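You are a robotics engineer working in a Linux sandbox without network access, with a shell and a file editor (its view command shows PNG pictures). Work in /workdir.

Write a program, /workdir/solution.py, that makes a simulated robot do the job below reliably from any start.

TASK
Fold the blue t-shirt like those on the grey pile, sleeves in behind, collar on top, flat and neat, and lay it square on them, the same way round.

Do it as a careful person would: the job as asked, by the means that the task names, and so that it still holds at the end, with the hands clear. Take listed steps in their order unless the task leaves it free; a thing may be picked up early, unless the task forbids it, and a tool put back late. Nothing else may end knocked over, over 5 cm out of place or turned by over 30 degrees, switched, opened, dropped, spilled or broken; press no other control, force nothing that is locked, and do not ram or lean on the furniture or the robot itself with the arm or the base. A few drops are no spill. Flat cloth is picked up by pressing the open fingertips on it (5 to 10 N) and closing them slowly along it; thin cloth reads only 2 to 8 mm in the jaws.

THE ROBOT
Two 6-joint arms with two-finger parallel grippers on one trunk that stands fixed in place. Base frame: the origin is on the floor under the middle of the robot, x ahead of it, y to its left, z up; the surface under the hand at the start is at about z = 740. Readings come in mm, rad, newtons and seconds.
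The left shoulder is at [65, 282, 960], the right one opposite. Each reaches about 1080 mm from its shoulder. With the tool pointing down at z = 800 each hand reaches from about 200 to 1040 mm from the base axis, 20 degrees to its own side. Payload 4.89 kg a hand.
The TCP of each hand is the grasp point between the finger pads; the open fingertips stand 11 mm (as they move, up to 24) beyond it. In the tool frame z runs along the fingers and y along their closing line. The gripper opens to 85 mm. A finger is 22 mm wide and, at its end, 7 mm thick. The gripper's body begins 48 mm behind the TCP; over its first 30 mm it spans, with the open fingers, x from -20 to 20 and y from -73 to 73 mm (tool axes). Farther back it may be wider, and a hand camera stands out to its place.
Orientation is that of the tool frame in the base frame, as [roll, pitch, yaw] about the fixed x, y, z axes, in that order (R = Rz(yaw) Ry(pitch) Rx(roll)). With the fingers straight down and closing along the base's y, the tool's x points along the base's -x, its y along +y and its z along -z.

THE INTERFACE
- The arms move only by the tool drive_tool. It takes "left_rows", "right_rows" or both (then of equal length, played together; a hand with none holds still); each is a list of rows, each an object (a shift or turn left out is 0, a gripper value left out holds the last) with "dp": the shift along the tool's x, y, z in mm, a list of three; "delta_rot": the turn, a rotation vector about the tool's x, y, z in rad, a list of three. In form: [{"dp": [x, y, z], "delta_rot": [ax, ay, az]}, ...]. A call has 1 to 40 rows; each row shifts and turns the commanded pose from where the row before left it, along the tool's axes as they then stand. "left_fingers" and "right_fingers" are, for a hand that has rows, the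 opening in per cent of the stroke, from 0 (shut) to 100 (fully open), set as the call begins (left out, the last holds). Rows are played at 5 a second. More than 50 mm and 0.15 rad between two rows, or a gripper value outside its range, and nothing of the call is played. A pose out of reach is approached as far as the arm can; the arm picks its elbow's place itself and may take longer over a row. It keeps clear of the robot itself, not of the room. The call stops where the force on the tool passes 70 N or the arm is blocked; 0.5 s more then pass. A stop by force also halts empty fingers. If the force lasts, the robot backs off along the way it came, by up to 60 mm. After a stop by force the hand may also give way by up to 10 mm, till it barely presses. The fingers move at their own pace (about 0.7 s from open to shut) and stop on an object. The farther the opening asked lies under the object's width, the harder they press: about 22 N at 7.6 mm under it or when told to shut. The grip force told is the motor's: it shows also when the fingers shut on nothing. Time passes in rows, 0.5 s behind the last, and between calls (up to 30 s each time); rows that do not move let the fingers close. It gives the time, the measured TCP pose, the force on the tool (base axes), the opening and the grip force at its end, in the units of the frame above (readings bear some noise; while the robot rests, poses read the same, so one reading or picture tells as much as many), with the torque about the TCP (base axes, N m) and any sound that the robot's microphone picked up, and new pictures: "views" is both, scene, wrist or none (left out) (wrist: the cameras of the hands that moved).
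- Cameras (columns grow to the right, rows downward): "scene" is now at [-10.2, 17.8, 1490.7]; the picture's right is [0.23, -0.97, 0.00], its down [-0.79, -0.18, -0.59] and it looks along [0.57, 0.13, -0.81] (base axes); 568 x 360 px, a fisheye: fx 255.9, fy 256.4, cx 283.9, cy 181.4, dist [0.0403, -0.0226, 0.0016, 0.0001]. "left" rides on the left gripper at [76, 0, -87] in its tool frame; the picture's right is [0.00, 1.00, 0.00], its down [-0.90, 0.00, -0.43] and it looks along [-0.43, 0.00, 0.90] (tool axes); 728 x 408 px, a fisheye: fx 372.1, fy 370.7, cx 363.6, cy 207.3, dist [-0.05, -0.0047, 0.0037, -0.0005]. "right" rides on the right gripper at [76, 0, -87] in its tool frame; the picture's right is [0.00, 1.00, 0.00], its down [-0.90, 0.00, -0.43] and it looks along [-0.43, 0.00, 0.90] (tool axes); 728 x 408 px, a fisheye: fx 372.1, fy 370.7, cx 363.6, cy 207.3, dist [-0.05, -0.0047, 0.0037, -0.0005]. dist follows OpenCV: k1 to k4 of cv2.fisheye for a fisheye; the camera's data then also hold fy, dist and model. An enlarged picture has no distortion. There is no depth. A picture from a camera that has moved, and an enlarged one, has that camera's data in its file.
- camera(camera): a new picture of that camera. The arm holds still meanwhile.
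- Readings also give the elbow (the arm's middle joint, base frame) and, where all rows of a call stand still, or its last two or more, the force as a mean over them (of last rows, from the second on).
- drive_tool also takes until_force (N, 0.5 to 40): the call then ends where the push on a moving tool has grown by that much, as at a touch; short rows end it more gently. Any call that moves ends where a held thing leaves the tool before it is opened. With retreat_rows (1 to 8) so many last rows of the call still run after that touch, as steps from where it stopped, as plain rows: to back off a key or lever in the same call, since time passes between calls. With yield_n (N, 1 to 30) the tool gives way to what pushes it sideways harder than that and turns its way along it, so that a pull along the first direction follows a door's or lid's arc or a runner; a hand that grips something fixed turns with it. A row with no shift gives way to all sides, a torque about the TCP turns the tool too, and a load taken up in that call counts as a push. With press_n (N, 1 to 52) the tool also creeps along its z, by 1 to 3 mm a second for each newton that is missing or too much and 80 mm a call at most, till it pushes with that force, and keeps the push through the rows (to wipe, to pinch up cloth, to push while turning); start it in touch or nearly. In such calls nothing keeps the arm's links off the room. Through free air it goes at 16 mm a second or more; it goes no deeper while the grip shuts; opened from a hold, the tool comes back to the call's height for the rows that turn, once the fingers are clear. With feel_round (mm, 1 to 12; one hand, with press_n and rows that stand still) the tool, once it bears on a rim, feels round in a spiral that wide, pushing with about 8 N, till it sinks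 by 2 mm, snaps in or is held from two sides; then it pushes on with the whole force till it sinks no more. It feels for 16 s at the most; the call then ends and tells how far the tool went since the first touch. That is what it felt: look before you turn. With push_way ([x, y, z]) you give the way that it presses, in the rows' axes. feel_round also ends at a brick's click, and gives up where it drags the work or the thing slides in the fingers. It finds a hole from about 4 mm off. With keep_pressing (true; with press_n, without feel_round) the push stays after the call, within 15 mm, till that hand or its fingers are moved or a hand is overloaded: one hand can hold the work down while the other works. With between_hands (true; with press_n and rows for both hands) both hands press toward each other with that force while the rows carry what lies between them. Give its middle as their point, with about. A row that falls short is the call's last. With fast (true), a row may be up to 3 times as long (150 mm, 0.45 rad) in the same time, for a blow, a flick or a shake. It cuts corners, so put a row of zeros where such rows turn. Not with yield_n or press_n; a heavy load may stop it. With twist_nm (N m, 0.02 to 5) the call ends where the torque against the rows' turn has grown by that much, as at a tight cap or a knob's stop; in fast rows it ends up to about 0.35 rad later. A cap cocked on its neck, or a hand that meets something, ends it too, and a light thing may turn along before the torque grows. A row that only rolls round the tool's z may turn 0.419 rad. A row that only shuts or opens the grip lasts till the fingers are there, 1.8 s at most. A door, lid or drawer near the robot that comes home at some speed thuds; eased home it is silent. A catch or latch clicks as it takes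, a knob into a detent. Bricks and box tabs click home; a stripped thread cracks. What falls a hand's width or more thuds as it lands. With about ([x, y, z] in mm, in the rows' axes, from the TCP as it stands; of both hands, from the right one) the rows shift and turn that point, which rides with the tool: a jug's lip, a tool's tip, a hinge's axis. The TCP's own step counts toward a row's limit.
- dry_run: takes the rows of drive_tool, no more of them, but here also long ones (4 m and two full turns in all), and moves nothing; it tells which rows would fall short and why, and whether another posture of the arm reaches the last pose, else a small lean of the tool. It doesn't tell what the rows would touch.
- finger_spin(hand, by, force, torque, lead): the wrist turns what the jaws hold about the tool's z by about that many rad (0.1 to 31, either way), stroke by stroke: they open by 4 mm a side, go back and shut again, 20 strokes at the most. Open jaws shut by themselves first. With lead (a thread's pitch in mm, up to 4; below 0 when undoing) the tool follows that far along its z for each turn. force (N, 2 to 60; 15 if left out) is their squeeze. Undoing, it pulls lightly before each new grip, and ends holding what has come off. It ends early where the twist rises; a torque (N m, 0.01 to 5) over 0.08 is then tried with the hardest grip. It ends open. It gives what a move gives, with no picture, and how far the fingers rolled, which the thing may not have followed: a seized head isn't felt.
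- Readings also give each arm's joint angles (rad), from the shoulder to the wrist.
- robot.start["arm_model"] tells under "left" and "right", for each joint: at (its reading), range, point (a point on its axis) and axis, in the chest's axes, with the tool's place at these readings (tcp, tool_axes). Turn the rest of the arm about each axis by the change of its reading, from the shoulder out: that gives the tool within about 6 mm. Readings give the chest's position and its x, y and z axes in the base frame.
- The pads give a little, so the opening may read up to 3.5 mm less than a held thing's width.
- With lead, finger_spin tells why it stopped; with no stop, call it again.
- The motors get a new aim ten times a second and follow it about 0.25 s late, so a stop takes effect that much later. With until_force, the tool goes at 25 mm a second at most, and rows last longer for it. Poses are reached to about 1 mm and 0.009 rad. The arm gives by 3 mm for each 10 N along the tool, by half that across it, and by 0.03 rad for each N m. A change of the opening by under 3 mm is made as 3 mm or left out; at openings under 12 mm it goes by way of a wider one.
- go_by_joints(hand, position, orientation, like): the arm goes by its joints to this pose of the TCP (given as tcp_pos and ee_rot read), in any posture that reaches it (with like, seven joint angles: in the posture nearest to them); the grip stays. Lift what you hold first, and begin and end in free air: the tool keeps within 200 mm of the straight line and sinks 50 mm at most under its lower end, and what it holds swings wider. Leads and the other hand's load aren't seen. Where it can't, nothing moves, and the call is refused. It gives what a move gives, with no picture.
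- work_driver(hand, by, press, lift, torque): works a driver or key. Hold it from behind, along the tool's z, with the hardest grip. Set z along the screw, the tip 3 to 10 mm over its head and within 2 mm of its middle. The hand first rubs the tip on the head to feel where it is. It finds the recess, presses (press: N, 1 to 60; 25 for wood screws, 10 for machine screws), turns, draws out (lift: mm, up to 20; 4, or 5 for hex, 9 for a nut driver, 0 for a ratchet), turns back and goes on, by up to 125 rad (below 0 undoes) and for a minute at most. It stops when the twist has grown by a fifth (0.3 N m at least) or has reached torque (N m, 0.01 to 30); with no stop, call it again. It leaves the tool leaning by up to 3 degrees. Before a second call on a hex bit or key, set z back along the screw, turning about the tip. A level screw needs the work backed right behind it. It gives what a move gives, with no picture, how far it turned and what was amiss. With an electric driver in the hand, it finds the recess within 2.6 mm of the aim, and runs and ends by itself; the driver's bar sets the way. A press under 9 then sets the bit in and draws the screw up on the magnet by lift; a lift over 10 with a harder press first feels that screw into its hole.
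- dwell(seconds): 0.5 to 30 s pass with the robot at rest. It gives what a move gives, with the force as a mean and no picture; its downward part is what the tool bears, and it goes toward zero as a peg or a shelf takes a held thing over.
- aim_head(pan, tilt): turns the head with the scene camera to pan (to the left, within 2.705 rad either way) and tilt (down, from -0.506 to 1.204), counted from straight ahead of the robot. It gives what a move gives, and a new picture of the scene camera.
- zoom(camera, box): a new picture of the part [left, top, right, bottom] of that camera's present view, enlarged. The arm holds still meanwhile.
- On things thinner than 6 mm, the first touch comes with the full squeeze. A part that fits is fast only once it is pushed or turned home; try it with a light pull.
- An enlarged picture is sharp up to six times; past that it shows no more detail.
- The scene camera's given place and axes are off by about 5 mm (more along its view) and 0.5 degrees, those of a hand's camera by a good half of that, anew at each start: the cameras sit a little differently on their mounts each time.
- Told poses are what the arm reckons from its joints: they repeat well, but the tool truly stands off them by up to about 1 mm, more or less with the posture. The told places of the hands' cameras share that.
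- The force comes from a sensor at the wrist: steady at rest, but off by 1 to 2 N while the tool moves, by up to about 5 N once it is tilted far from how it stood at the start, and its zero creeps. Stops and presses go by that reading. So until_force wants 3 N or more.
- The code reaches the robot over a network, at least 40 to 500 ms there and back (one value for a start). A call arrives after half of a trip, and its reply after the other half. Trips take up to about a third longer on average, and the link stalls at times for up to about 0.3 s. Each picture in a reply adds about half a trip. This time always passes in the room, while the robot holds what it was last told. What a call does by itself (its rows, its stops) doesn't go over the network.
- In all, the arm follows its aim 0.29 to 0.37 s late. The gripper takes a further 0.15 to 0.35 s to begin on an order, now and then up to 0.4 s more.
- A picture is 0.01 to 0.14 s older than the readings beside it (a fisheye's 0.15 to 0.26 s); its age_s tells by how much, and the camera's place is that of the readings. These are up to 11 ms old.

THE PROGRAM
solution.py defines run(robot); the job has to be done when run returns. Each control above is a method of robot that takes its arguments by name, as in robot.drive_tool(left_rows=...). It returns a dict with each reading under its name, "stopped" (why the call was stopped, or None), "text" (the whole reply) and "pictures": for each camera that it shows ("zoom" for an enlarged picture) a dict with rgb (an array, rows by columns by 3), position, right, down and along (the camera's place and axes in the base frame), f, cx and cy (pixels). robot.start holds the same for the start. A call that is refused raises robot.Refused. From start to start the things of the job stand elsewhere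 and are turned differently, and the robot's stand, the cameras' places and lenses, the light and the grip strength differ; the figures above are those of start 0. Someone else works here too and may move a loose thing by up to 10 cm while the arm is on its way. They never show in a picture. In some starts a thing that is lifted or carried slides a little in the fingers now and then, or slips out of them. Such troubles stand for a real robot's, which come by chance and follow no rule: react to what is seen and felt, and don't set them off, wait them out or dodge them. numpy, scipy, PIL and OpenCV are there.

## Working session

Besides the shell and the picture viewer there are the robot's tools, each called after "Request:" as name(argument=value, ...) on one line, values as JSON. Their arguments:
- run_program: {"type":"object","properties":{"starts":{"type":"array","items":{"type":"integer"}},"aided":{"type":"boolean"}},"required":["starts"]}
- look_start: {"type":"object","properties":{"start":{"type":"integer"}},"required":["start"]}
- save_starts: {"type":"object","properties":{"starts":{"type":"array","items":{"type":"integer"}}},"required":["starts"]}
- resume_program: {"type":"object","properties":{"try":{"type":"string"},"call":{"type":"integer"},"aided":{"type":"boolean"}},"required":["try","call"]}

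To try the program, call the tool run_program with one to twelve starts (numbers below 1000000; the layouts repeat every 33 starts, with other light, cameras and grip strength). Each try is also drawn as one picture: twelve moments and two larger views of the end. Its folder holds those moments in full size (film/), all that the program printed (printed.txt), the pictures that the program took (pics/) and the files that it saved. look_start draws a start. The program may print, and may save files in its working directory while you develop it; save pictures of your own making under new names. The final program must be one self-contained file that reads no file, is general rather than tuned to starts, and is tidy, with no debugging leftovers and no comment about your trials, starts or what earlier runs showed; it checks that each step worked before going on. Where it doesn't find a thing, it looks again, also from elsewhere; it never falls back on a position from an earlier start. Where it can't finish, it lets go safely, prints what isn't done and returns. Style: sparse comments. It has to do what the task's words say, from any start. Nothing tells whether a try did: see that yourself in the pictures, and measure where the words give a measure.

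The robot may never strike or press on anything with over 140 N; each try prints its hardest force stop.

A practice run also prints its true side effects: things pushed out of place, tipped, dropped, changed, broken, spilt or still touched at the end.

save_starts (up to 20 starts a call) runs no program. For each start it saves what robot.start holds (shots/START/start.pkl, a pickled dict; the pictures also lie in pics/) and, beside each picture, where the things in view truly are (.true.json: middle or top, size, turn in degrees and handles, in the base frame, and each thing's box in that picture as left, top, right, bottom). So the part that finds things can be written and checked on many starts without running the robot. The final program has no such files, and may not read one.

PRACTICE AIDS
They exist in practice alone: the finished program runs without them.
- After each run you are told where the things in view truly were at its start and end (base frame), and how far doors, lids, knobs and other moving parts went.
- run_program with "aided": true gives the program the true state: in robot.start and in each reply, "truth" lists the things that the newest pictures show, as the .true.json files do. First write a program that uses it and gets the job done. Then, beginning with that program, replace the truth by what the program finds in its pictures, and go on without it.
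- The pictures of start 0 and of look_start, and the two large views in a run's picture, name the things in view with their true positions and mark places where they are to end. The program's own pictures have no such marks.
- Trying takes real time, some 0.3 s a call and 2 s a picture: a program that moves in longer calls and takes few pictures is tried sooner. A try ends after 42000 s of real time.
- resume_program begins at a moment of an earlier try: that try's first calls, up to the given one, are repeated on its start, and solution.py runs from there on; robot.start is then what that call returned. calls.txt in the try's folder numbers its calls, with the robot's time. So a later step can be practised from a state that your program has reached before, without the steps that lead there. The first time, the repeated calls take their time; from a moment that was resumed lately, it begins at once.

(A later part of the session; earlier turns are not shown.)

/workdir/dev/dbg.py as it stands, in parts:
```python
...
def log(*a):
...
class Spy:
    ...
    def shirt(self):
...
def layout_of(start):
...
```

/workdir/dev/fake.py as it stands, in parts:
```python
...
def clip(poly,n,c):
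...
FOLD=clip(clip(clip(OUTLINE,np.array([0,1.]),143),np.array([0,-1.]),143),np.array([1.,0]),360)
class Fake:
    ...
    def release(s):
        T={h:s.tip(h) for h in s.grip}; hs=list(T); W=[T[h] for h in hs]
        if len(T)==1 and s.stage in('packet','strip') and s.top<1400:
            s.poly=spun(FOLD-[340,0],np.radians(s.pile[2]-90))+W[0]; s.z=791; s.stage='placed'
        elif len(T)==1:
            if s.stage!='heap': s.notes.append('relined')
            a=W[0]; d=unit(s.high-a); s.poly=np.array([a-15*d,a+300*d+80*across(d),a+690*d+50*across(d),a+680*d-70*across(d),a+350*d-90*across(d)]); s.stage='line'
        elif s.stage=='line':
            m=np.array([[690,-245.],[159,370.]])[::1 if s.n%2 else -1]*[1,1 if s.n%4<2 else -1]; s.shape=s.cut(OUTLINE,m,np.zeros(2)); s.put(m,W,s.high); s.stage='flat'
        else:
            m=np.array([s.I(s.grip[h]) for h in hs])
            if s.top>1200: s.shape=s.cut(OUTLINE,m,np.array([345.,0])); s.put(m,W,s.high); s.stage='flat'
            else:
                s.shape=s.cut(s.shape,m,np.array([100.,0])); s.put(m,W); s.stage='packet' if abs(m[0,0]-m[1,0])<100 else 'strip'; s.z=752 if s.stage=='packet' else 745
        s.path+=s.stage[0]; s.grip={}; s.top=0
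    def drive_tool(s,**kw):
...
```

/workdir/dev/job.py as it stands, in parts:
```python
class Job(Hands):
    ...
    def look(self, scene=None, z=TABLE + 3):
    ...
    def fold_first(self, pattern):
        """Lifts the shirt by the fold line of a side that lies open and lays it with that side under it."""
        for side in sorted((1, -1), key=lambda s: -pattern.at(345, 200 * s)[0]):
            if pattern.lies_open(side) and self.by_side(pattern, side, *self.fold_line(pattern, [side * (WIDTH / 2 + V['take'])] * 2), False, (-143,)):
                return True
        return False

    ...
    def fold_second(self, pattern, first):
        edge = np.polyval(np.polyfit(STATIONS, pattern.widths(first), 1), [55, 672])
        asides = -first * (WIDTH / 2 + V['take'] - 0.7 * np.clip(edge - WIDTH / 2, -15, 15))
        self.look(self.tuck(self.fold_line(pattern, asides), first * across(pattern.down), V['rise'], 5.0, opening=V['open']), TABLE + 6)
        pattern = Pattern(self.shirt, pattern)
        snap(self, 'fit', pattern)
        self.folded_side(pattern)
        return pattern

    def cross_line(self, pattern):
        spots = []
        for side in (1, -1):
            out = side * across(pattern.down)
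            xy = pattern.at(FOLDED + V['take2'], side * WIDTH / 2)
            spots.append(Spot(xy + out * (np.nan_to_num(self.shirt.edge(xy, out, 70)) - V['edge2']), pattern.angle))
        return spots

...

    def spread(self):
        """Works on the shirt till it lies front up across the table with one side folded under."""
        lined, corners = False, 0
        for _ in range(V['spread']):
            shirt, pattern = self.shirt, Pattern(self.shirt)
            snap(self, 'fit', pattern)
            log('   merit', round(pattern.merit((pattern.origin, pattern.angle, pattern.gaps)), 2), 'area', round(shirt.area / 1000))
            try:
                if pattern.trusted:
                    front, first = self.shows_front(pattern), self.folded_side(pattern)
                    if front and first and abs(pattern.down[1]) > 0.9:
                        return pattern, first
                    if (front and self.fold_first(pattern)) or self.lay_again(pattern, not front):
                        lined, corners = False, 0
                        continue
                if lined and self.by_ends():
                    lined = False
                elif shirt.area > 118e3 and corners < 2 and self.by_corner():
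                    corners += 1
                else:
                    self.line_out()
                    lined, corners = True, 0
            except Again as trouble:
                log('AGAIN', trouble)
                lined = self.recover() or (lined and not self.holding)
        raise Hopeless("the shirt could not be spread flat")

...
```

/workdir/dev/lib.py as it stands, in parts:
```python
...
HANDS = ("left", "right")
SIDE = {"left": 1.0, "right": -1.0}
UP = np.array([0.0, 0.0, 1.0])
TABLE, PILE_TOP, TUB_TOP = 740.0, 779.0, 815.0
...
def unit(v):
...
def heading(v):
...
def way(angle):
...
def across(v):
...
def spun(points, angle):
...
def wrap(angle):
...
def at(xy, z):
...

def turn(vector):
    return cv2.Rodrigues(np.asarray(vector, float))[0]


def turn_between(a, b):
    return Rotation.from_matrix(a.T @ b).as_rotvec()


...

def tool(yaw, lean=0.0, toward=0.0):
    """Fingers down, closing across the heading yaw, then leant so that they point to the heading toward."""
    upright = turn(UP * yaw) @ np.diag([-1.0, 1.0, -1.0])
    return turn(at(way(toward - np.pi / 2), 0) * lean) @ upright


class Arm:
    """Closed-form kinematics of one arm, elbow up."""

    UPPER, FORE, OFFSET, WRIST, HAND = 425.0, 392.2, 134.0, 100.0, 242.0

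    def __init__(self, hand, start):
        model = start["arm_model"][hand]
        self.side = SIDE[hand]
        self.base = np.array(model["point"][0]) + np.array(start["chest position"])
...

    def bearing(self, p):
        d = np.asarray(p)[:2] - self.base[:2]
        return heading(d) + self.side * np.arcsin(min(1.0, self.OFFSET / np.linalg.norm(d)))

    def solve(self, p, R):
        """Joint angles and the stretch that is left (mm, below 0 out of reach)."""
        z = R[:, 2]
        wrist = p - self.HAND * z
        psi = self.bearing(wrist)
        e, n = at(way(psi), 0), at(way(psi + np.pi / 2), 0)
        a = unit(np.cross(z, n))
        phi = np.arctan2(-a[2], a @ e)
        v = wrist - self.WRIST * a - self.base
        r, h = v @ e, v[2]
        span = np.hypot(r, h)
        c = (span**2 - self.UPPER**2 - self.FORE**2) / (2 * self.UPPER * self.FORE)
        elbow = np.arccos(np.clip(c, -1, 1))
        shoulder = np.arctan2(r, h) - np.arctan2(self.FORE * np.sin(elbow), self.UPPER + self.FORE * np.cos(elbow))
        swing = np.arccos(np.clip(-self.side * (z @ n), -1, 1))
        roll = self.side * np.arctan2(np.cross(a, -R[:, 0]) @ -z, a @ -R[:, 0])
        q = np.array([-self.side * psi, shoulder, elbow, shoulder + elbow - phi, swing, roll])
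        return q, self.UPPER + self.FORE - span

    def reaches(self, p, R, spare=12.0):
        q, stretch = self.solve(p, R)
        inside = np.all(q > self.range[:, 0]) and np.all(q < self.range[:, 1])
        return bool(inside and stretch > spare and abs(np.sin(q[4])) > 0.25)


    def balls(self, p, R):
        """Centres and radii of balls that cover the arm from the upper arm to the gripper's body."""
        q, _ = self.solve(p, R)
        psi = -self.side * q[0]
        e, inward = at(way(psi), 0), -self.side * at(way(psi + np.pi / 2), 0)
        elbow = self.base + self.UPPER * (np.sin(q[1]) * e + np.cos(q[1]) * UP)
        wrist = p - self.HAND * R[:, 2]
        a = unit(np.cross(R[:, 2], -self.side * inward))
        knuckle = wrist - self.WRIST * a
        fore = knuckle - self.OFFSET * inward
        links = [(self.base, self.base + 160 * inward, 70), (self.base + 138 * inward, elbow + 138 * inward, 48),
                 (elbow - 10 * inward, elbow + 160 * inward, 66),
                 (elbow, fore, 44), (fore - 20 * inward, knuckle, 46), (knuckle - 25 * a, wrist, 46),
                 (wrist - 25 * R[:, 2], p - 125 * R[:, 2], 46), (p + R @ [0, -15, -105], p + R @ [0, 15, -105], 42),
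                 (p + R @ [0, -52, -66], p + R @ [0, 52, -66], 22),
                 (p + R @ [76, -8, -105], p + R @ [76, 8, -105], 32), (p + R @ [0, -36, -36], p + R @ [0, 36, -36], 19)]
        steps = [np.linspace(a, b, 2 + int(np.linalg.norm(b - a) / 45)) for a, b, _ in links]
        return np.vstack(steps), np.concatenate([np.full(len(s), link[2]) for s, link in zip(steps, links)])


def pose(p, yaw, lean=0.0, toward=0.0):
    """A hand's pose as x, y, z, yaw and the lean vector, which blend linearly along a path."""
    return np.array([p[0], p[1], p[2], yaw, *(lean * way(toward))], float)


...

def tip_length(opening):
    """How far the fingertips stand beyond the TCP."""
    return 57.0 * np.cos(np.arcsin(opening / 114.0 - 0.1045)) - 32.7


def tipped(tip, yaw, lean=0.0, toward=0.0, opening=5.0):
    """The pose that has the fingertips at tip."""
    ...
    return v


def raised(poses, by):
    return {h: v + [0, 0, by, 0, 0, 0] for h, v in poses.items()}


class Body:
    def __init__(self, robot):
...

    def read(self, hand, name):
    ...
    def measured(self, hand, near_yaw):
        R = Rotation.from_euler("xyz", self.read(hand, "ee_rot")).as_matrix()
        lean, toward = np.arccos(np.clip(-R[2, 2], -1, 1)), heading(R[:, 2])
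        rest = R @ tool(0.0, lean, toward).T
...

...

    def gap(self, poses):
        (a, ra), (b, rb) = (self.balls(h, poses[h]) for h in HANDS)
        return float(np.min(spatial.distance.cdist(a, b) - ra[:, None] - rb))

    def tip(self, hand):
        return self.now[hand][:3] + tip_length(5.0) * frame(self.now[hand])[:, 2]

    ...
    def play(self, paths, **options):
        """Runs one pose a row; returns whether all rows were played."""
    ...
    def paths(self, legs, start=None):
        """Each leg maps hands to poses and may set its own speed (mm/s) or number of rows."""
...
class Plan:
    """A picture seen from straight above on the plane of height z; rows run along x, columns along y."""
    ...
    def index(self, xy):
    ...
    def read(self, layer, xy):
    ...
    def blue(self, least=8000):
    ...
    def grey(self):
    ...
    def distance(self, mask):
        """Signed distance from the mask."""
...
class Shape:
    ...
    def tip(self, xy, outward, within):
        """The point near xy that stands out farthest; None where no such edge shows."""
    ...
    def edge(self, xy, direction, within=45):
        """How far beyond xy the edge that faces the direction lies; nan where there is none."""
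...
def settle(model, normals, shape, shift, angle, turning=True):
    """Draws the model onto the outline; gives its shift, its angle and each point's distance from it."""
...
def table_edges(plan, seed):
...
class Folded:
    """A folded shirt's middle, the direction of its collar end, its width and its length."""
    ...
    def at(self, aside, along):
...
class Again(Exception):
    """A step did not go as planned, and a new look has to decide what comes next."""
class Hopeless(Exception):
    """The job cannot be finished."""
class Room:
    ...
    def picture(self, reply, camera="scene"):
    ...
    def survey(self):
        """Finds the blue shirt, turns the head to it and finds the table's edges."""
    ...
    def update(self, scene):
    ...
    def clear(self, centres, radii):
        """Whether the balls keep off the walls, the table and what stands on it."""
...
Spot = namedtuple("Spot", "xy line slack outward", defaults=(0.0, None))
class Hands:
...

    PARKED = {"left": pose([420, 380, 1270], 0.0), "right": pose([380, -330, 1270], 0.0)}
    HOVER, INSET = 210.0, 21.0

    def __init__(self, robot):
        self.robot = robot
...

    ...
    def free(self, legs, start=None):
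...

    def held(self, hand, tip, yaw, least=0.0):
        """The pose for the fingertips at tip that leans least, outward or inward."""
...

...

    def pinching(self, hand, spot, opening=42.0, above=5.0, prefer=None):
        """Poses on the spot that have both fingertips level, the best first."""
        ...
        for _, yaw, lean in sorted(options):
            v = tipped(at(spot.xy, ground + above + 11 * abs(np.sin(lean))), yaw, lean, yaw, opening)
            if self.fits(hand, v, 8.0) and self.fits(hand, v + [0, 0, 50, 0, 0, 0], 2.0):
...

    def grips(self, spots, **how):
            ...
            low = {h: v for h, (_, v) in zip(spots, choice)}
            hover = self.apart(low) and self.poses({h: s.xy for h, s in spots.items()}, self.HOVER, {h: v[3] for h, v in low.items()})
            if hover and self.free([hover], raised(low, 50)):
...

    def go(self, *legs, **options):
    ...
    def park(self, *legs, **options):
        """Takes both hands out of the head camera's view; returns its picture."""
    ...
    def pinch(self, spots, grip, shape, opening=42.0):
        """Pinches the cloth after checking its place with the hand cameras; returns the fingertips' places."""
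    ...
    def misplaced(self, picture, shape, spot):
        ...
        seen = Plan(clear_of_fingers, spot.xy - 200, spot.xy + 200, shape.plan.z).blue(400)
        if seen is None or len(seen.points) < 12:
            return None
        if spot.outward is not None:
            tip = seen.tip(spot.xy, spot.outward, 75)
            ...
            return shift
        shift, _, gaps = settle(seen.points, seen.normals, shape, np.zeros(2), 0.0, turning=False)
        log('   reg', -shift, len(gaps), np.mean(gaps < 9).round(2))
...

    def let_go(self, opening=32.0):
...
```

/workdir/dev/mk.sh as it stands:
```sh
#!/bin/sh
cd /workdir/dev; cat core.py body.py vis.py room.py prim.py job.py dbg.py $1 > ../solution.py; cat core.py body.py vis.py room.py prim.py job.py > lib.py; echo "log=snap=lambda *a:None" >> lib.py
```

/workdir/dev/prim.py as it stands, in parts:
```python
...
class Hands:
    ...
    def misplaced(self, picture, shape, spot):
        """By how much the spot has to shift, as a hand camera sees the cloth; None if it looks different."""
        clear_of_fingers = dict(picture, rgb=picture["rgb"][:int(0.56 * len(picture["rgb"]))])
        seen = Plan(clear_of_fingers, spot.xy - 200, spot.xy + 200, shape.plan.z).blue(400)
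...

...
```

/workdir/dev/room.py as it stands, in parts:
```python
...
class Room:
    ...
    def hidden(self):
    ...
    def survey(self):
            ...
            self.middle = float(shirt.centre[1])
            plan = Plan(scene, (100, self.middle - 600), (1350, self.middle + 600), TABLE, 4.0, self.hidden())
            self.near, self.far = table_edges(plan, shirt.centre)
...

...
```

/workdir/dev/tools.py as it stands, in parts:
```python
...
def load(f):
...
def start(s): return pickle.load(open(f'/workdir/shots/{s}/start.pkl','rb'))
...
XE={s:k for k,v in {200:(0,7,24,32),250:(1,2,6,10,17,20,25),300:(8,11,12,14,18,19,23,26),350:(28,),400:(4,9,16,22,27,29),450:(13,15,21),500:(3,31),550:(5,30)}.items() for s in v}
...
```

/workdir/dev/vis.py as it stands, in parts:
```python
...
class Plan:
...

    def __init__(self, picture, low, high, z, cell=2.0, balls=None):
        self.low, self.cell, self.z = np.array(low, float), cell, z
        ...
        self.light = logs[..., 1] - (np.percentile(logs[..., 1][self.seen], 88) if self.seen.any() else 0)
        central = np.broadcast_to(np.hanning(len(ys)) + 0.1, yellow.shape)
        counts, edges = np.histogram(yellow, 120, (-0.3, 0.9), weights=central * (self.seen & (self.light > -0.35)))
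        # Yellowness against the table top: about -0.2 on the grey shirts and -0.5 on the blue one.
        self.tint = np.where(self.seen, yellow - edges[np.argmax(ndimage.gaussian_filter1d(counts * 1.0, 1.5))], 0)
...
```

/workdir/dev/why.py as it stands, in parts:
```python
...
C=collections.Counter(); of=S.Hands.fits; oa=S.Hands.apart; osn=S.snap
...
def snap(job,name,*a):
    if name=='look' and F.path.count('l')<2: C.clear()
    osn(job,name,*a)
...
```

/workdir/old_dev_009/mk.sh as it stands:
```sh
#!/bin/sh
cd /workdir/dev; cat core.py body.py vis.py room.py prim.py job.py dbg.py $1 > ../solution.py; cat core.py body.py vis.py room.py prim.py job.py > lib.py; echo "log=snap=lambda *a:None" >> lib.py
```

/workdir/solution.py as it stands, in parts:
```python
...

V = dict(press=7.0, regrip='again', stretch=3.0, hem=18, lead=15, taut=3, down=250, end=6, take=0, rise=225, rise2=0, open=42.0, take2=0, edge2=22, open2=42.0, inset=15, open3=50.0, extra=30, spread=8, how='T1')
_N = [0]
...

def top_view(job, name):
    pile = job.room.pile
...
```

View /workdir/pics/a.png

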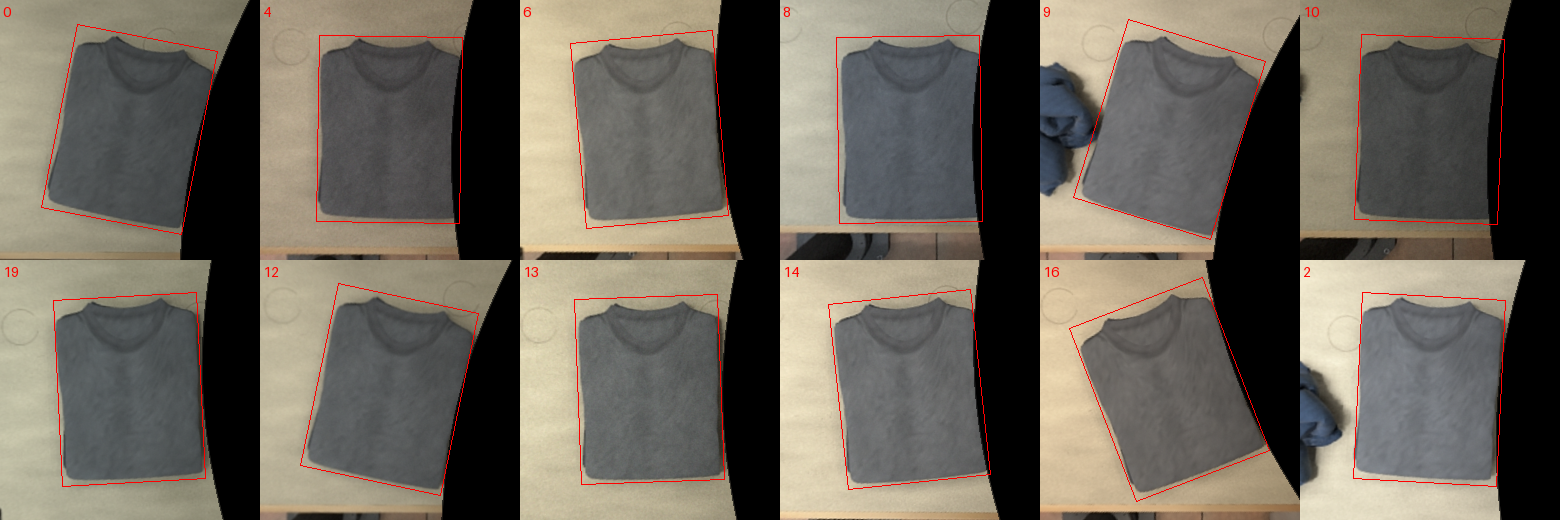

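View /workdir/pics/b.png

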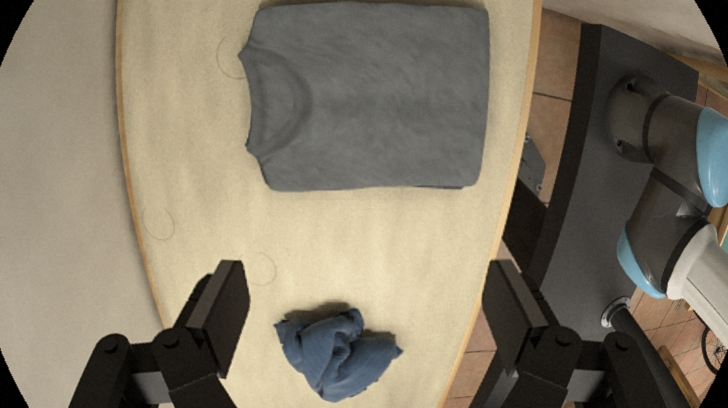

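```bash
cd /workdir/dev && python3 - <<'E'
s=open('job.py').read()
a=s.index('    def cross_line(self'); b=s.index('    def spread(self')
new='''    def overhead(self, xy, collar, z):
        """A plan of the place from the right hand's camera, and that picture."""
        for height, back, side in product((420, 340), (90, 30, 150), (-1, 1)):
            yaw = heading(collar) + side * np.pi / 2
            v = self.held("right", at(xy - back * way(yaw), TABLE + height), yaw)
            if v is not None:
                self.go({"right": v}, {"rows": 2}, views="wrist", right_fingers=100)
                return Plan(self.body.state["pictures"]["right"], xy - 270, xy + 270, z)
        raise Hopeless("the pile is out of reach")

    def cross_line(self, strip, length):
        spots = {}
        for hand in HANDS:
            out = SIDE[hand] * across(strip.collar)
            xy = strip.at(SIDE[hand] * strip.width / 2, strip.length / 2 - length)
            spots[hand] = Spot(xy + out * (np.nan_to_num(self.shirt.edge(xy, out)) - V['edge2']), heading(strip.collar))
        return spots

    def fold_onto(self, strip, pile):
        """Hangs the strip from its cross fold, turns it to the pile and lays it there, the collar first."""
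        length = V['length']
        spots = self.cross_line(strip, length)
        twist = wrap(heading(pile.collar) - heading(strip.collar))
        top, hang = PILE_TOP - TABLE, length - 20

        def plan(low, held, peel, short):
            middle = (held["left"] + held["right"]) / 2
            arms = {h: xy - middle + V['taut2'] * unit(xy - middle) for h, xy in held.items()}
            pair = lambda xy, angle: {h: xy + spun(arms[h], angle) for h in HANDS}
            aside = (middle - strip.centre) @ across(strip.collar)
            on_pile = lambda d: pile.at(aside, d - length / 2 + V['end2'])
            first, last = middle + peel * strip.collar, on_pile(hang + V['extra'] - short)
            ways = [(pair(middle, 0), 30, 0, {"speed": 120}), (pair(first, 0), hang, 0, {"speed": 250}), (pair(first, 0), hang + top + 30, 0, {"speed": 200})]
            ways += [(pair(first + t * (last - first), t * twist), hang + top + 30, t * twist, {"rows": 2}) for t in (1 - np.cos(np.arange(1, 9) * np.pi / 8)) / 2]
            ways += [(pair(last, twist), hang + top + 25, twist, {"rows": 4}), (pair(last, twist), hang + top - V['dip'], twist, {"speed": 150})]
            ways += [(pair(on_pile(d), twist), top + h, twist, {"speed": v}) for d, h, v in ((45 + V['slope'], 50, V['down2']), (0, 14, 100))]
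            legs = self.legs({h: low[h][3] for h in HANDS}, *ways)
            return legs if legs and self.free(legs, low) else None

        grips = list(islice(self.grips(spots, opening=V['open2'], above=8.0), 12))
        for short, peel, grip in product((0, 30, 60), V['peel'], grips):
            legs = plan(grip[1], {h: s.xy for h, s in spots.items()}, peel, short)
            if legs:
                log('   onto', *[s.xy for s in spots.values()], peel, short, *[np.hypot(*legs[k][h][4:]).round(1) for k in (0, 2, 11, -1) for h in HANDS])
                held = self.pinch(spots, grip, self.shirt, V['open2'])
                legs = plan(self.body.now, held, peel, short) or legs
                self.go(*legs[:3], views="scene")
                self.go(*legs[3:12], views="scene")
                self.go(*legs[12:], views="scene")
                return self.let_go()
        raise Again("the pile is out of reach")

'''
open('job.py','w').write(s[:a]+new+s[b:])
s=open('x1.py').read()
a=s.index('V = dict'); b=s.index('_N = ')
s=s[:a]+"""V = dict(press=7.0, regrip='again', stretch=3.0, hem=18, lead=15, taut=3, down=250, end=6, take=12, take1=4, rise=225, open=42.0, spread=12,
         length=372, edge2=55, open2=42.0, taut2=3, end2=12, extra=10, dip=10, slope=0, down2=200, peel=(250, 150, 50))
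"""+s[b:s.index('def top_view')]
open('xbase.py','w').write(s+'''
def finish(job):
    room = job.room
    strip = Folded(job.shirt); log('STRIP', strip.centre, strip.collar, round(strip.width), round(strip.length), round(strip.notch), 'at call', job.robot.n)
    pile = Folded(job.overhead(room.pile.centre, room.pile.collar, PILE_TOP - 7).grey(), room.pile.collar)
    log('PILE', pile.centre, pile.collar, round(pile.width), round(pile.length))
    job.fold_onto(strip, pile)
    result(job, pile)


def result(job, pile):
    plan = job.overhead(pile.centre, pile.collar, PILE_TOP + 8); p = Folded(plan.blue(), pile.collar)
    d = p.shape.points - pile.centre; al, asd = d @ pile.collar, d @ across(pile.collar)
    text = f'off {(p.centre - pile.centre) @ pile.collar:.0f} {(p.centre - pile.centre) @ across(pile.collar):.0f} ang {np.degrees(wrap(heading(p.collar) - heading(pile.collar))):.1f} size {p.width:.0f} {p.length:.0f} ext {al.min():.0f} {al.max():.0f} {asd.min():.0f} {asd.max():.0f}'
    log('PLACED', text); print(text)
    im = plan.rgb.copy(); im[~plan.seen] //= 3
    cv2.polylines(im, [plan.index(pile.at(np.array([143, -143, -143, 143]), np.array([186, 186, -186, -186])))[:, ::-1].round().astype(np.int32)], True, (255, 0, 0))
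    _N[0] += 1; cv2.imwrite(f'v{_N[0]:02d}.png', im[::-1, ::-1, ::-1]); cv2.imwrite('top.png', im[::-1, ::-1, ::-1])
    job.park()
''')
E
sed -i "s/\[side \* (WIDTH \/ 2 + V\['take'\])\]/[side * (WIDTH \/ 2 + V['take'])]/; s/asides = -first \* (WIDTH \/ 2 + V\['take'\]/asides = -first * (WIDTH \/ 2 + V['take1']/" job.py
cat > x2.py <<'E'


def run(robot):
    robot = Spy(robot); V.update(TRY); log('V', V)
    job = Job(robot)
    try:
        job.look(job.room.survey(), TABLE + 6)
        finish(job)
    except (Again, Hopeless) as e:
        log('END', repr(e)); print(repr(e))


TRY = dict()
E
cat > x1.py <<'E'


def run(robot):
    robot = Spy(robot); s = layout_of(robot.start)
    V.update(VARIANTS.get(s, {})); log('V', V)
    job = Job(robot)
    try:
        job.body.play(job.body.paths([job.PARKED]))
        job.look(job.room.survey())
        job.fold_second(*job.spread())
        finish(job)
    except (Again, Hopeless) as e:
        log('END', repr(e)); print(repr(e))


VARIANTS = {}
E
sed -i 's/dbg.py \$1/dbg.py xbase.py $1/' mk.sh
python3 - <<'E'
s=open('/workdir/dev/fake.py').read()
s=s.replace("        if len(T)==1 and s.stage in('packet','strip') and s.top<1400:\n            s.poly=spun(FOLD-[340,0],np.radians(s.pile[2]-90))+W[0]","        if len(T)==2 and s.stage in('packet','strip') and s.top>1130:\n            s.poly=spun(FOLD-[350,0],np.radians(s.pile[2]-90))+np.mean(W,0)")
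open('/workdir/dev/fake.py','w').write(s)
E
sh mk.sh x1.py; timeout 550 python3 fake.py 6 19 0 4 8 9 10 12 14 16 2 13 | cut -c1-200; grep onto /tmp/fake/log.txt
```

```text
6 250 lfffs Again('the shirt is not where it was seen') clock 96.6 cpu 5 0 
19 300 lfffs Again('the pile is out of reach') clock 94.7 cpu 2 0 
0 200 lfffs Again('the pile is out of reach') clock 94.3 cpu 6 0 
4 400 lfffs Again('the shirt is not where it was seen') clock 97.8 cpu 2 0 
8 300 lfffs Again('the shirt is not where it was seen') clock 97.0 cpu 2 0 
9 400 lfffs Again('the pile is out of reach') clock 96.1 cpu 2 0 
10 250 lfffs Again('the pile is out of reach') clock 95.3 cpu 6 0 
12 300 lfffs Again('the shirt is not where it was seen') clock 97.6 cpu 2 0 
14 300 lfffsp off -6 -0 ang 0.5 size 290 360 ext -187 177 -147 146 clock 122.4 cpu 8 0 
16 400 lfffs Again('the shirt is not where it was seen') clock 96.8 cpu 2 0 
2 250 lfffsp off -6 -1 ang 0.1 size 291 360 ext -187 176 -147 145 clock 122.8 cpu 2 0 
13 450 lfffs Again('the pile is out of reach') clock 95.7 cpu 2 0 
   onto [446.  102.6] [634.   102.61] 250 30 0.0 0.0 0.0 0.7 0.5 0.1 0.0 0.1
   onto [619.94 117.47] [809.89 106.33] 150 0 0.2 0.2 0.2 0.8 1.0 0.7 0.0 0.0
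   onto [522.    73.54] [712.    73.53] 250 0 0.2 0.2 0.2 0.7 0.7 0.1 0.0 0.0
   onto [596.  104.6] [784.   104.73] 250 0 0.2 0.2 0.0 1.2 0.9 0.6 0.0 0.0
   onto [549.61 112.92] [739.78 100.76] 250 60 0.0 0.0 0.0 1.0 0.5 0.2 0.0 0.0
   onto [650.    98.12] [840.    98.05] 150 0 0.2 0.2 0.2 0.9 0.7 0.1 0.0 0.3
   onto [429.6  195.37] [620.11 183.23] 250 0 0.0 0.0 0.0 0.9 0.5 0.0 0.0 0.0
```

```bash
cd /workdir/dev && awk '/^START 6$/,/^START 19/' /tmp/fake/log.txt | tail -14 | cut -c1-200; python3 - <<'E'
s=open('why.py').read()
s=s.replace("if name=='look' and F.path.count('l')<2: C.clear()","if name=='look' and F.path.count('l')<2: C.clear()")
open('why.py','w').write(s)
E
timeout 400 python3 why.py 19 0 10 9 | cut -c1-500
```

```text
#51 drive_tool {'right_rows': 6, 'views': 'wrist', 'right_fingers': 100, 'fast': True} real 0/2 clock 94.5
    right [496.4, -288.0, 1184.0] F [0, 0, 0] w 85.0 g 0.0
    ! 
    T [[0, 0, 0], [1, 0, 0]] neck [0, 1, 0] open 0 top 0
PILE [ 501.69 -377.48] [1.   0.09] 290 358
   onto [446.  102.6] [634.   102.61] 250 30 0.0 0.0 0.0 0.7 0.5 0.1 0.0 0.1
#52 drive_tool {'left_rows': 6, 'right_rows': 6, 'views': 'wrist', 'left_fingers': 49.41, 'right_fingers': 49.41, 'fast': True} real 0/5 clock 96.6
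    left [440.5, 105.0, 973.5] F [0, 0, 0] w 42.0 g 0.1
    right [629.0, 99.5, 973.2] F [0, 0, 0] w 42.0 g 0.0
    ! 
    T [[0, 0, 0], [1, 0, 0]] neck [0, 1, 0] open 0 top 0
   reg [0.   0.08] 97 1.0
END Again('the shirt is not where it was seen')
START 19
Again('the pile is out of reach')
== 19 lfffs 188('gap', 600, 100, 900, 500, 100, 900) 188('gap', 600, 100, 900, 400, 100, 900) 116('gap', 600, 100, 700, 500, 100, 700) 27('gap', 700, 100, 700, 500, 100, 700) 21('gap', 600, 100, 700, 400, 100, 700) 2('gap', 700, 100, 700, 400, 100, 700)
Again('the pile is out of reach')
== 0 lfffs 3024('right', 'joint[2]', 200, -600, 800) 2808('right', 'joint[1 2]', 200, -600, 800) 2076('left', 'stretch', 600, -400, 1100) 1080('left', 'stretch', 600, -500, 1100) 432('gap', 300, -400, 800, 200, -600, 800) 420('left', 'stretch', 500, -400, 1100) 396('right', 'stretch', 600, 300, 1100)
Again('the pile is out of reach')
== 10 lfffs 2592('right', 'joint[2]', 200, -600, 800) 2592('right', 'joint[1 2]', 200, -600, 800) 2160('left', 'stretch', 600, -400, 1100) 792('left', 'stretch', 500, -400, 1100) 432('right', 'stretch', 600, 300, 1100) 432('gap', 200, -400, 800, 200, -600, 800) 360('right', 'stretch', 600, 200, 1100)
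Again('the pile is out of reach')
== 9 lfffs 312('gap', 700, 100, 900, 500, 200, 900) 182('gap', 700, 100, 700, 500, 200, 700)
```

```bash
cd /workdir/dev && python3 - <<'E'
def sub(f,a,b):
    s=open(f).read(); assert s.count(a)==1,(f,a,s.count(a)); open(f,'w').write(s.replace(a,b))
def cut(f,a,b,new):
    s=open(f).read(); i=s.index(a); j=s.index(b,i) if b else len(s); open(f,'w').write(s[:i]+new+s[j:])
cut('core.py','def tool(yaw','class Arm','''def dot(a, b):
    return np.sum(a * b, axis=-1)


def frame(v):
    """The tool's axes in one pose or many: fingers down, closing across the yaw, then leant along the lean vector."""
    lean = Rotation.from_rotvec(v[..., [5, 4, 3]] * [1, -1, 0])
    return (lean * Rotation.from_rotvec(v[..., 3:4] * UP)).as_matrix() * [-1, 1, -1]


''')
cut('core.py','    def bearing','    def balls','''    def bearing(self, p):
        x, y = (np.asarray(p)[..., :2] - self.base[:2]).T
        return np.arctan2(y, x) + self.side * np.arcsin(np.minimum(1.0, self.OFFSET / np.hypot(x, y)))

    def solve(self, p, R):
        """Joint angles and the stretch that is left (mm, below 0 out of reach)."""
        x, z = R[..., 0], R[..., 2]
        wrist = p - self.HAND * z
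        psi = self.bearing(wrist)
        e = np.stack([np.cos(psi), np.sin(psi), 0 * psi], -1)
        n = e[..., [1, 0, 2]] * [-1, 1, 0]
        a = np.cross(z, n)
        a /= np.linalg.norm(a, axis=-1, keepdims=True) + 1e-9
        v = wrist - self.WRIST * a - self.base
        r, h = dot(v, e), v[..., 2]
        span = np.hypot(r, h)
        elbow = np.arccos(np.clip((span**2 - self.UPPER**2 - self.FORE**2) / (2 * self.UPPER * self.FORE), -1, 1))
        shoulder = np.arctan2(r, h) - np.arctan2(self.FORE * np.sin(elbow), self.UPPER + self.FORE * np.cos(elbow))
        pitch = shoulder + elbow - np.arctan2(-a[..., 2], dot(a, e))
        swing = np.arccos(np.clip(-self.side * dot(z, n), -1, 1))
        roll = self.side * np.arctan2(dot(np.cross(a, x), z), -dot(a, x))
        return np.stack([-self.side * psi, shoulder, elbow, pitch, swing, roll], -1), self.UPPER + self.FORE - span

    def reaches(self, p, R, spare=12.0):
        q, stretch = self.solve(p, R)
        inside = np.all((q > self.range[:, 0]) & (q < self.range[:, 1]), axis=-1)
        return inside & (stretch > spare) & (np.abs(np.sin(q[..., 4])) > 0.25)

''')
cut('body.py','def pose(p','def tip_length','''def pose(p, yaw, lean=(0.0, 0.0)):
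    """A hand's pose as x, y, z, yaw and the lean vector, which blend linearly along a path."""
    lean = np.asarray(lean, float)
    return np.concatenate([np.broadcast_to([*p, yaw], (*lean.shape[:-1], 4)), lean], -1)


''')
cut('body.py','def tipped','def raised','''def tipped(tip, yaw, lean=(0.0, 0.0), opening=5.0):
    """The pose that has the fingertips at tip."""
    v = pose(tip, yaw, lean)
    v[..., :3] -= tip_length(opening) * frame(v)[..., 2]
    return v


''')
cut('body.py','        lean, toward = np.arccos','    def balls','''        lean = np.arccos(np.clip(-R[2, 2], -1, 1)) * unit(R[:2, 2])
        yaw = turn_between(R, frame(pose(np.zeros(3), 0.0, lean)))[2]
        return pose(self.read(hand, "tcp_pos"), near_yaw + wrap(yaw - near_yaw), lean)

    def reaches(self, hand, v, spare=12.0):
        return self.arms[hand].reaches(v[..., :3], frame(v), spare)

''')
cut('body.py','    def gap','    def tip(','''    def gap(self, poses):
        return between(*(self.balls(h, poses[h]) for h in HANDS))

''')
sub('body.py','class Body:','''def between(a, b):
    """The gap between two sets of balls."""
    return float(np.min(spatial.distance.cdist(a[0], b[0]) - a[1][:, None] - b[1]))


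class Body:''')
cut('core.py','def turn(vector)','def turn_between','')
cut('prim.py','    def held(self','    def pinching','''    def held(self, hand, tip, yaw, before=(0.0, 0.0)):
        """Poses that have the fingertips at tip, each with its cost and its balls, from those that lean least."""
        leans = spun(self.LEANS, self.body.arms[hand].bearing(tip))
        costs = np.linalg.norm(leans, axis=1) + 0.6 * np.linalg.norm(leans - before, axis=1)
        poses = tipped(tip, yaw, leans)
        for k in sorted(np.flatnonzero(self.body.reaches(hand, poses)), key=costs.take)[:40]:
            balls = self.body.balls(hand, poses[k])
            if self.room.clear(*balls):
                yield costs[k], poses[k], balls

    def poses(self, places, height, yaws, before=None):
        """Poses for fingertips at these places, leaning away from each other as far as they must."""
        for count in (1, 30):
            options = [list(islice(self.held(h, at(xy, TABLE + height), yaws[h], before[h][4:] if before else (0, 0)), count))
                       for h, xy in places.items()]
            if not all(options):
                break
            for choice in sorted(product(*options), key=lambda each: sum(c[0] + c[0]**2 for c in each)):
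                if len(choice) < 2 or between(choice[0][2], choice[1][2]) > 15:
                    return {h: c[1] for h, c in zip(places, choice)}
        return None

    def legs(self, yaws, *ways):
        """Turns (fingertip places, height, twist, leg options) into legs; None if one is out of reach."""
        legs = []
        for places, height, twist, options in ways:
            poses = self.poses(places, height, {h: yaws[h] + twist for h in places}, legs[-1] if legs else None)
            if poses is None:
                return None
            legs.append(dict(poses, **options))
        return legs

''')
sub('prim.py','    HOVER, INSET = 210.0, 21.0\n','    HOVER, INSET = 210.0, 21.0\n    LEANS = np.array([[0, 0]] + [0.15 * k * way(a) for k in range(1, 10) for a in np.arange(12) * np.pi / 6])\n')
sub('prim.py','yaw, lean, yaw, opening)','yaw, lean * way(yaw), opening)')
sub('prim.py','{h: v[3] for h, v in low.items()})','{h: v[3] for h, v in low.items()}, low)')
sub('prim.py','''        if seen is None or len(seen.points) < 12:
            return None
        if spot.outward is not None:''','''        if seen is None:
            return None
        if spot.outward is not None:''')
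sub('prim.py','''        shift, _, gaps = settle(''','''        if len(seen.points) < 12:
            return np.zeros(2)
        shift, _, gaps = settle(''')
sub('job.py','''            v = self.held("right", at(xy - back * way(yaw), TABLE + height), yaw)
            if v is not None:
                self.go({"right": v}, {"rows": 2}''','''            over = self.poses({"right": xy - back * way(yaw)}, height, {"right": yaw})
            if over:
                self.go(over, {"rows": 2}''')
E
sh mk.sh x1.py; python3 - <<'E'
import sys; sys.path[:0]=['/workdir/dev','/workdir/old_dev_009']
import lib as N, numpy as np, os
os.chdir('/tmp/fake'); import solution_010 as O
from tools import start
r=np.random.default_rng(0); st=start(0)
for h in N.HANDS:
  for _ in range(3):
    v=np.r_[600,0,900,0,0,0]+r.normal(size=6)*[100,100,50,1,.4,.4]
    print(np.abs(N.frame(v)-O.frame(v)).max().round(9),np.abs(N.Arm(h,st).solve(v[:3],N.frame(v))[0]-O.Arm(h,st).solve(v[:3],O.frame(v))[0]).max().round(9),end=' ')
    b=N.Body(type('R',(),{'start':dict(st)})); b.state[h+'_ee_rot']=N.Rotation.from_matrix(N.frame(v)).as_euler('xyz'); print(np.abs(b.measured(h,v[3])[3:]-v[3:]).max().round(9))
E
timeout 550 python3 fake.py 6 19 0 4 8 9 10 12 14 16 2 13 | cut -c1-200; grep onto /tmp/fake/log.txt
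```

```text
0.0 0.0 0.0
0.0 0.0 0.0
0.0 0.0 0.0
0.0 0.0 0.0
0.0 0.0 0.0
0.0 0.0 0.0
6 250 lfffsp off -6 -1 ang 0.3 size 291 360 ext -187 177 -147 145 clock 122.0 cpu 2 0 
19 300 lfffs Again('the shirt is not where it was seen') clock 96.8 cpu 2 0 
0 200 lfffs Again('the shirt is not where it was seen') clock 96.4 cpu 2 0 
4 400 lfffs Again('the shirt is not where it was seen') clock 97.8 cpu 3 0 
8 300 lfffs Again('the shirt is not where it was seen') clock 97.2 cpu 2 0 
9 400 lfffs Again('the shirt is not where it was seen') clock 98.4 cpu 3 0 
10 250 lfffs Again('the shirt is not where it was seen') clock 97.2 cpu 2 0 
12 300 lfffsp off -6 -1 ang 0.2 size 291 360 ext -187 176 -147 144 clock 123.4 cpu 2 0 
14 300 lfffs Again('the shirt is not where it was seen') clock 97.2 cpu 5 0 
16 400 lfffsp off -6 -0 ang 0.2 size 291 360 ext -187 176 -147 146 clock 122.6 cpu 3 0 
2 250 lfffsp off -6 -0 ang -0.1 size 289 360 ext -187 176 -145 145 clock 122.8 cpu 2 0 
13 450 lfffs Again('the pile is out of reach') clock 95.7 cpu 8 0 
   onto [446.  103.2] [634.   103.29] 250 0 0.0 0.0 0.2 0.8 0.6 0.2 0.0 0.2
   onto [696.   157.55] [506.   157.94] 250 0 0.0 0.2 0.3 0.0 0.9 0.2 0.0 0.0
   onto [460.    62.12] [650.    62.05] 250 0 0.0 0.2 0.0 0.6 0.9 0.2 0.0 0.3
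   onto [620.68 117.68] [808.44 106.48] 150 0 0.0 0.2 0.2 0.9 1.0 0.2 0.0 0.0
   onto [520.    73.34] [712.    73.09] 250 0 0.2 0.0 0.0 0.8 0.8 0.2 0.0 0.0
   onto [735.64 181.62] [548.81 214.88] 250 0 0.0 0.2 0.2 0.2 1.2 0.3 0.0 0.0
   onto [444.    60.75] [634.    60.74] 250 0 0.2 0.0 0.0 0.6 0.8 0.0 0.2 0.2
   onto [596.  104.6] [784.   104.73] 250 0 0.0 0.2 0.0 1.2 0.9 0.3 0.0 0.0
   onto [504.   107.13] [694.   106.68] 250 30 0.0 0.0 0.0 0.9 0.6 0.2 0.0 0.0
   onto [650.    88.36] [840.    88.48] 150 0 0.0 0.2 0.2 0.9 0.8 0.2 0.0 0.3
   onto [429.82 196.39] [618.16 184.23] 250 0 0.0 0.0 0.0 0.9 0.6 0.0 0.0 0.0
```

```bash
cd /workdir/dev && awk '/^START 19$/,/^START 0/' /tmp/fake/log.txt | tail -8 | cut -c1-200; awk '/^START 8$/,/^START 9/' /tmp/fake/log.txt | tail -8 | cut -c1-200; grep -n "pictures" /tmp/fake/log.txt | head -2; python3 - <<'E'
from tools import *; from lib import *
ims=[]
f=sorted(glob.glob('/tmp/fake/c0[45]*drive_tool.pkl'),key=os.path.getmtime)
E
```

```text
    left [699.5, 157.0, 974.0] F [0, 0, 0] w 42.0 g 0.0
    right [506.0, 158.0, 974.2] F [0, 0, 0] w 42.0 g 0.0
    ! 
    T [[0, 0, 0], [1, 0, 0]] neck [0, 1, 0] open 0 top 0
   reg [0.29 0.01] 20 0.0
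   reg [-0.12  0.18] 97 1.0
END Again('the shirt is not where it was seen')
START 0
#52 drive_tool {'left_rows': 6, 'right_rows': 6, 'views': 'wrist', 'left_fingers': 49.41, 'right_fingers': 49.41, 'fast': True} real 0/2 clock 97.2
    left [520.0, 73.5, 974.0] F [0, 0, 0] w 42.0 g 0.0
    right [715.7, 72.9, 973.7] F [0, 0, 0] w 42.0 g 0.0
    ! 
    T [[0, 0, 0], [1, 0, 0]] neck [0, 1, 0] open 0 top 0
   reg [-0.   -0.06] 97 1.0
END Again('the shirt is not where it was seen')
START 9
```

```bash
cd /workdir/dev && cat > ed.py <<'E'
def sub(f,a,b):
    s=open(f).read(); assert s.count(a)==1,(f,a,s.count(a)); open(f,'w').write(s.replace(a,b))
def cut(f,a,b,new):
    s=open(f).read(); i=s.index(a); j=s.index(b,i) if b else len(s); open(f,'w').write(s[:i]+new+s[j:])
E
python3 - <<'E'
from ed import *
sub('vis.py','cell=2.0, balls=None):','cell=2.0, balls=None, part=1.0):')
sub('vis.py','''        # Yellowness against''','''        self.seen &= v < part * len(picture["rgb"])
        # Yellowness against''')
cut('prim.py','        clear_of_fingers =','        if seen is None:','''        seen = Plan(picture, spot.xy - 220, spot.xy + 220, shape.plan.z, part=0.56).blue(400)
''')
E
sh mk.sh x1.py; timeout 550 python3 fake.py 19 0 4 8 9 10 14 | cut -c1-200; sh mk.sh x2.py
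```

```text
19 300 lfffsp off -6 -1 ang -0.0 size 291 360 ext -187 176 -147 145 clock 122.4 cpu 4 0 
0 200 lfffsp off -6 -1 ang 0.1 size 291 360 ext -186 176 -147 145 clock 122.6 cpu 3 0 
4 400 lfffs Again('the shirt is not where it was seen') clock 97.8 cpu 3 0 
8 300 lfffsp off -6 0 ang 0.1 size 290 359 ext -186 177 -146 147 clock 123.0 cpu 3 0 
9 400 lfffsp off -6 -1 ang -0.1 size 292 360 ext -186 176 -147 146 clock 124.2 cpu 4 0 
10 250 lfffsp off -6 -1 ang 0.2 size 290 359 ext -187 177 -147 145 clock 123.6 cpu 3 0 
14 300 lfffsp off -6 -2 ang -0.1 size 292 360 ext -187 176 -149 145 clock 122.8 cpu 6 0 
```

Request:
resume_program(try="010_start6", call=94, aided=true)

```text
start 6: the program ran to its end; ended at 207 s after 8 calls; force stops 0; side effects: none; picture: runs/014_start6/film.png
truly, at the start (base frame, mm): blue work t-shirt middle [529.0, 138.0, 779.0], its own corners (two of the hem, then the upper outer ends) [[434.0, 231.0, 742.0], [495.0, 175.0, 742.0], [487.0, 82.0, 741.0], [509.0, 282.0, 741.0]], the middle of its top edge [633.0, 77.0, 742.0], 14% lying open; folded work t-shirt middle [510.0, -376.0, 769.0], turned -85.0 degrees; folded work t-shirt middle [525.0, -366.0, 749.0], turned -88.0 degrees
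truly, at the end (base frame, mm): blue work t-shirt middle [562.0, 170.0, 747.0], its own corners (two of the hem, then the upper outer ends) [[609.0, 535.0, 742.0], [504.0, 529.0, 742.0], [619.0, -24.0, 747.0], [508.0, -5.0, 741.0]], the middle of its top edge [565.0, -136.0, 742.0], 53% lying open
Hopeless('the blue shirt or the table was not found')
```

```bash
cd /workdir/dev; cat ../runs/014_start6/log.txt | cut -c1-170 | grep -v '^    T'
```

```text
V {'press': 7.0, 'regrip': 'again', 'stretch': 3.0, 'hem': 18, 'lead': 15, 'taut': 3, 'down': 250, 'end': 6, 'take': 12, 'take1': 4, 'rise': 225, 'open': 42.0, 'spread': 
#1 aim_head {'pan': 0.17, 'tilt': 0.87} real 2/2 clock 196.8
#2 aim_head {'pan': 0.24, 'tilt': 0.87} real 2/3 clock 198.1
#3 aim_head {'pan': 0.0, 'tilt': 0.87} real 2/5 clock 199.4
#4 aim_head {'pan': 0.24, 'tilt': 0.87} real 2/7 clock 200.8
#5 aim_head {'pan': -0.6, 'tilt': 0.87} real 2/8 clock 202.6
#6 aim_head {'pan': 0.24, 'tilt': 0.87} real 2/10 clock 204.3
#7 aim_head {'pan': 0.6, 'tilt': 0.87} real 2/12 clock 205.8
#8 aim_head {'pan': 0.25, 'tilt': 0.87} real 2/14 clock 207.2
END Hopeless('the blue shirt or the table was not found')
```

```bash
cd /workdir/dev && python3 - <<'E'
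from tools import *; from lib import *
d=pickle.load(open('/workdir/runs/014_start6/c002_aim_head.pkl','rb')); pic=d['pictures']['scene']
sh=Plan(pic,(150,-1300),(1350,1300),740,4.0).blue(); m=sh.centre[1]; print(sh.centre)
pl=Plan(pic,(100,m-600),(1350,m+600),740,4.0)
print(table_edges(pl,sh.centre)); ys=pl.xy[0,:,1]
band=np.percentile(pl.tint[:,np.abs(ys-m)<400],70,axis=1); print([(int(x),round(float(b),2)) for x,b in zip(pl.xy[::5,0,0],band[::5])])
E
```

```text
[572.47 198.57]
(420.0, 732.0)
[(100, -0.05), (120, -0.07), (140, -0.08), (160, -0.09), (180, 0.04), (200, 0.26), (220, 0.26), (240, 0.35), (260, 0.24), (280, 0.07), (300, 0.07), (320, 0.07), (340, 0.07), (360, 0.07), (380, 0.07), (400, 0.07), (420, 0.07), (440, -0.07), (460, -0.36), (480, -0.37), (500, -0.4), (520, -0.39), (540, -0.34), (560, -0.38), (580, -0.38), (600, -0.38), (620, -0.36), (640, -0.34), (660, -0.37), (680, -0.38), (700, -0.24), (720, 0.05), (740, 0.07), (760, 0.08), (780, 0.08), (800, 0.08), (820, 0.08), (840, 0.08), (860, 0.08), (880, 0.08), (900, 0.08), (920, 0.1), (940, 0.19), (960, 0.07), (980, 0.02), (1000, 0.02), (1020, 0.01), (1040, 0.01), (1060, 0.01), (1080, 0.01), (1100, 0.01), (1120, 0.01), (1140, 0.01), (1160, 0.01), (1180, 0.01), (1200, 0.0), (1220, 0.0), (1240, 0.0), (1260, 0.0), (1280, 0.0), (1300, 0.0), (1320, -0.0), (1340, -0.0)]
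```

```bash
cd /workdir/dev && python3 - <<'E'
from ed import *
sub('vis.py','central = np.broadcast_to(np.hanning(len(ys)) + 0.1, yellow.shape)','central = np.outer(np.hanning(len(xs)) + 0.1, np.hanning(len(ys)) + 0.1)')
sub('room.py','plan = Plan(scene, (100, self.middle - 600), (1350, self.middle + 600), TABLE, 4.0, self.hidden())','plan = Plan(scene, shirt.centre - [520, 600], shirt.centre + [600, 600], TABLE, 4.0, self.hidden())')
E
sh mk.sh x2.py; python3 - <<'E'
from tools import *; from lib import *
def t(pic):
    sh=Plan(pic,(150,-1300),(1350,1300),740,4.0).blue()
    return np.round(table_edges(Plan(pic,sh.centre-[520,600],sh.centre+[600,600],740,4.0),sh.centre))
print(t(pickle.load(open('/workdir/runs/014_start6/c002_aim_head.pkl','rb'))['pictures']['scene']))
for s in (0,4,6,8,9,10,19,12,13,14,16,2):
    o=[t(pickle.load(open(f'/workdir/runs/010_start{s}/c003_aim_head.pkl','rb'))['pictures']['scene'])-XE[s]]
    for k in (3,5,7,8):
        try: o.append(t(pickle.load(open(f'/workdir/runs/010_start{s}/v{k:02d}.pkl','rb'))['scene'])-XE[s])
        except Exception as e: o.append('X')
    print(s,*o)
E
```

```text
[257. 937.]
0 [  7. 675.] [  7. 675.] [  1. 673.] [ 11. 683.] [ 13. 681.]
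4 [ 15. 707.] [ 14. 714.] [  0. 700.] [  6. 702.] [ -6. 694.]
AttributeError: 'NoneType' object has no attribute 'rint'

The above exception was the direct cause of the following exception:

Traceback (most recent call last):
  File "<stdin>", line 7, in <module>
  File "<stdin>", line 4, in t
TypeError: loop of ufunc does not support argument 0 of type NoneType which has no callable rint method
```

Request:
resume_program(try="010_start6", call=94, aided=true)

```text
start 6: the program ran to its end; ended at 203 s after 5 calls; force stops 0; side effects: none; picture: runs/015_start6/film.png
truly, at the start (base frame, mm): blue work t-shirt middle [529.0, 138.0, 779.0], its own corners (two of the hem, then the upper outer ends) [[434.0, 231.0, 742.0], [495.0, 175.0, 742.0], [487.0, 82.0, 741.0], [509.0, 282.0, 741.0]], the middle of its top edge [633.0, 77.0, 742.0], 14% lying open; folded work t-shirt middle [510.0, -376.0, 769.0], turned -85.0 degrees; folded work t-shirt middle [525.0, -366.0, 749.0], turned -88.0 degrees
truly, at the end (base frame, mm): blue work t-shirt middle [562.0, 170.0, 747.0], its own corners (two of the hem, then the upper outer ends) [[609.0, 535.0, 742.0], [504.0, 529.0, 742.0], [619.0, -24.0, 747.0], [508.0, -5.0, 741.0]], the middle of its top edge [565.0, -136.0, 742.0], 53% lying open
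Again('the shirt is not where it was seen')
```

```bash
cd /workdir/dev; cat ../runs/015_start6/log.txt | cut -c1-150 | grep -v '^    T\|^V'
```

```text
#1 aim_head {'pan': 0.17, 'tilt': 0.87} real 2/2 clock 196.8
#2 aim_head {'pan': 0.24, 'tilt': 0.87} real 1/3 clock 198.1
#3 zoom {'camera': 'scene', 'box': [166, 141, 383, 255]} real 1/4 clock None
SNAP 1 look error [0. 0.]
STRIP [568.14 187.8 ] [ 0.01 -1.  ] 270 690 19 at call 3
#4 drive_tool {'right_rows': 6, 'views': 'wrist', 'right_fingers': 100, 'fast': True} real 2/6 clock 200.3
    right [507.6, -285.9, 1183.7] F [-0.3, 0.7, 0.0] w 85.1 g 0.1
PILE [ 509.56 -371.89] [1.   0.07] 277 353
   onto [643.49 215.83] [489.85 213.83] 250 0 0.2 0.2 0.0 0.2 0.6 0.0 0.0 0.2
#5 drive_tool {'left_rows': 6, 'right_rows': 6, 'views': 'wrist', 'left_fingers': 49.41, 'right_fingers': 49.41, 'fast': True} real 3/10 clock 203.2
    left [646.2, 215.3, 973.1] F [0.0, 0.7, -1.2] w 42.2 g 0.1
    right [487.2, 214.2, 973.2] F [-0.1, 0.9, -0.3] w 41.4 g 0.0
   reg [-3.24 -3.26] 80 1.0
END Again('the shirt is not where it was seen')
```

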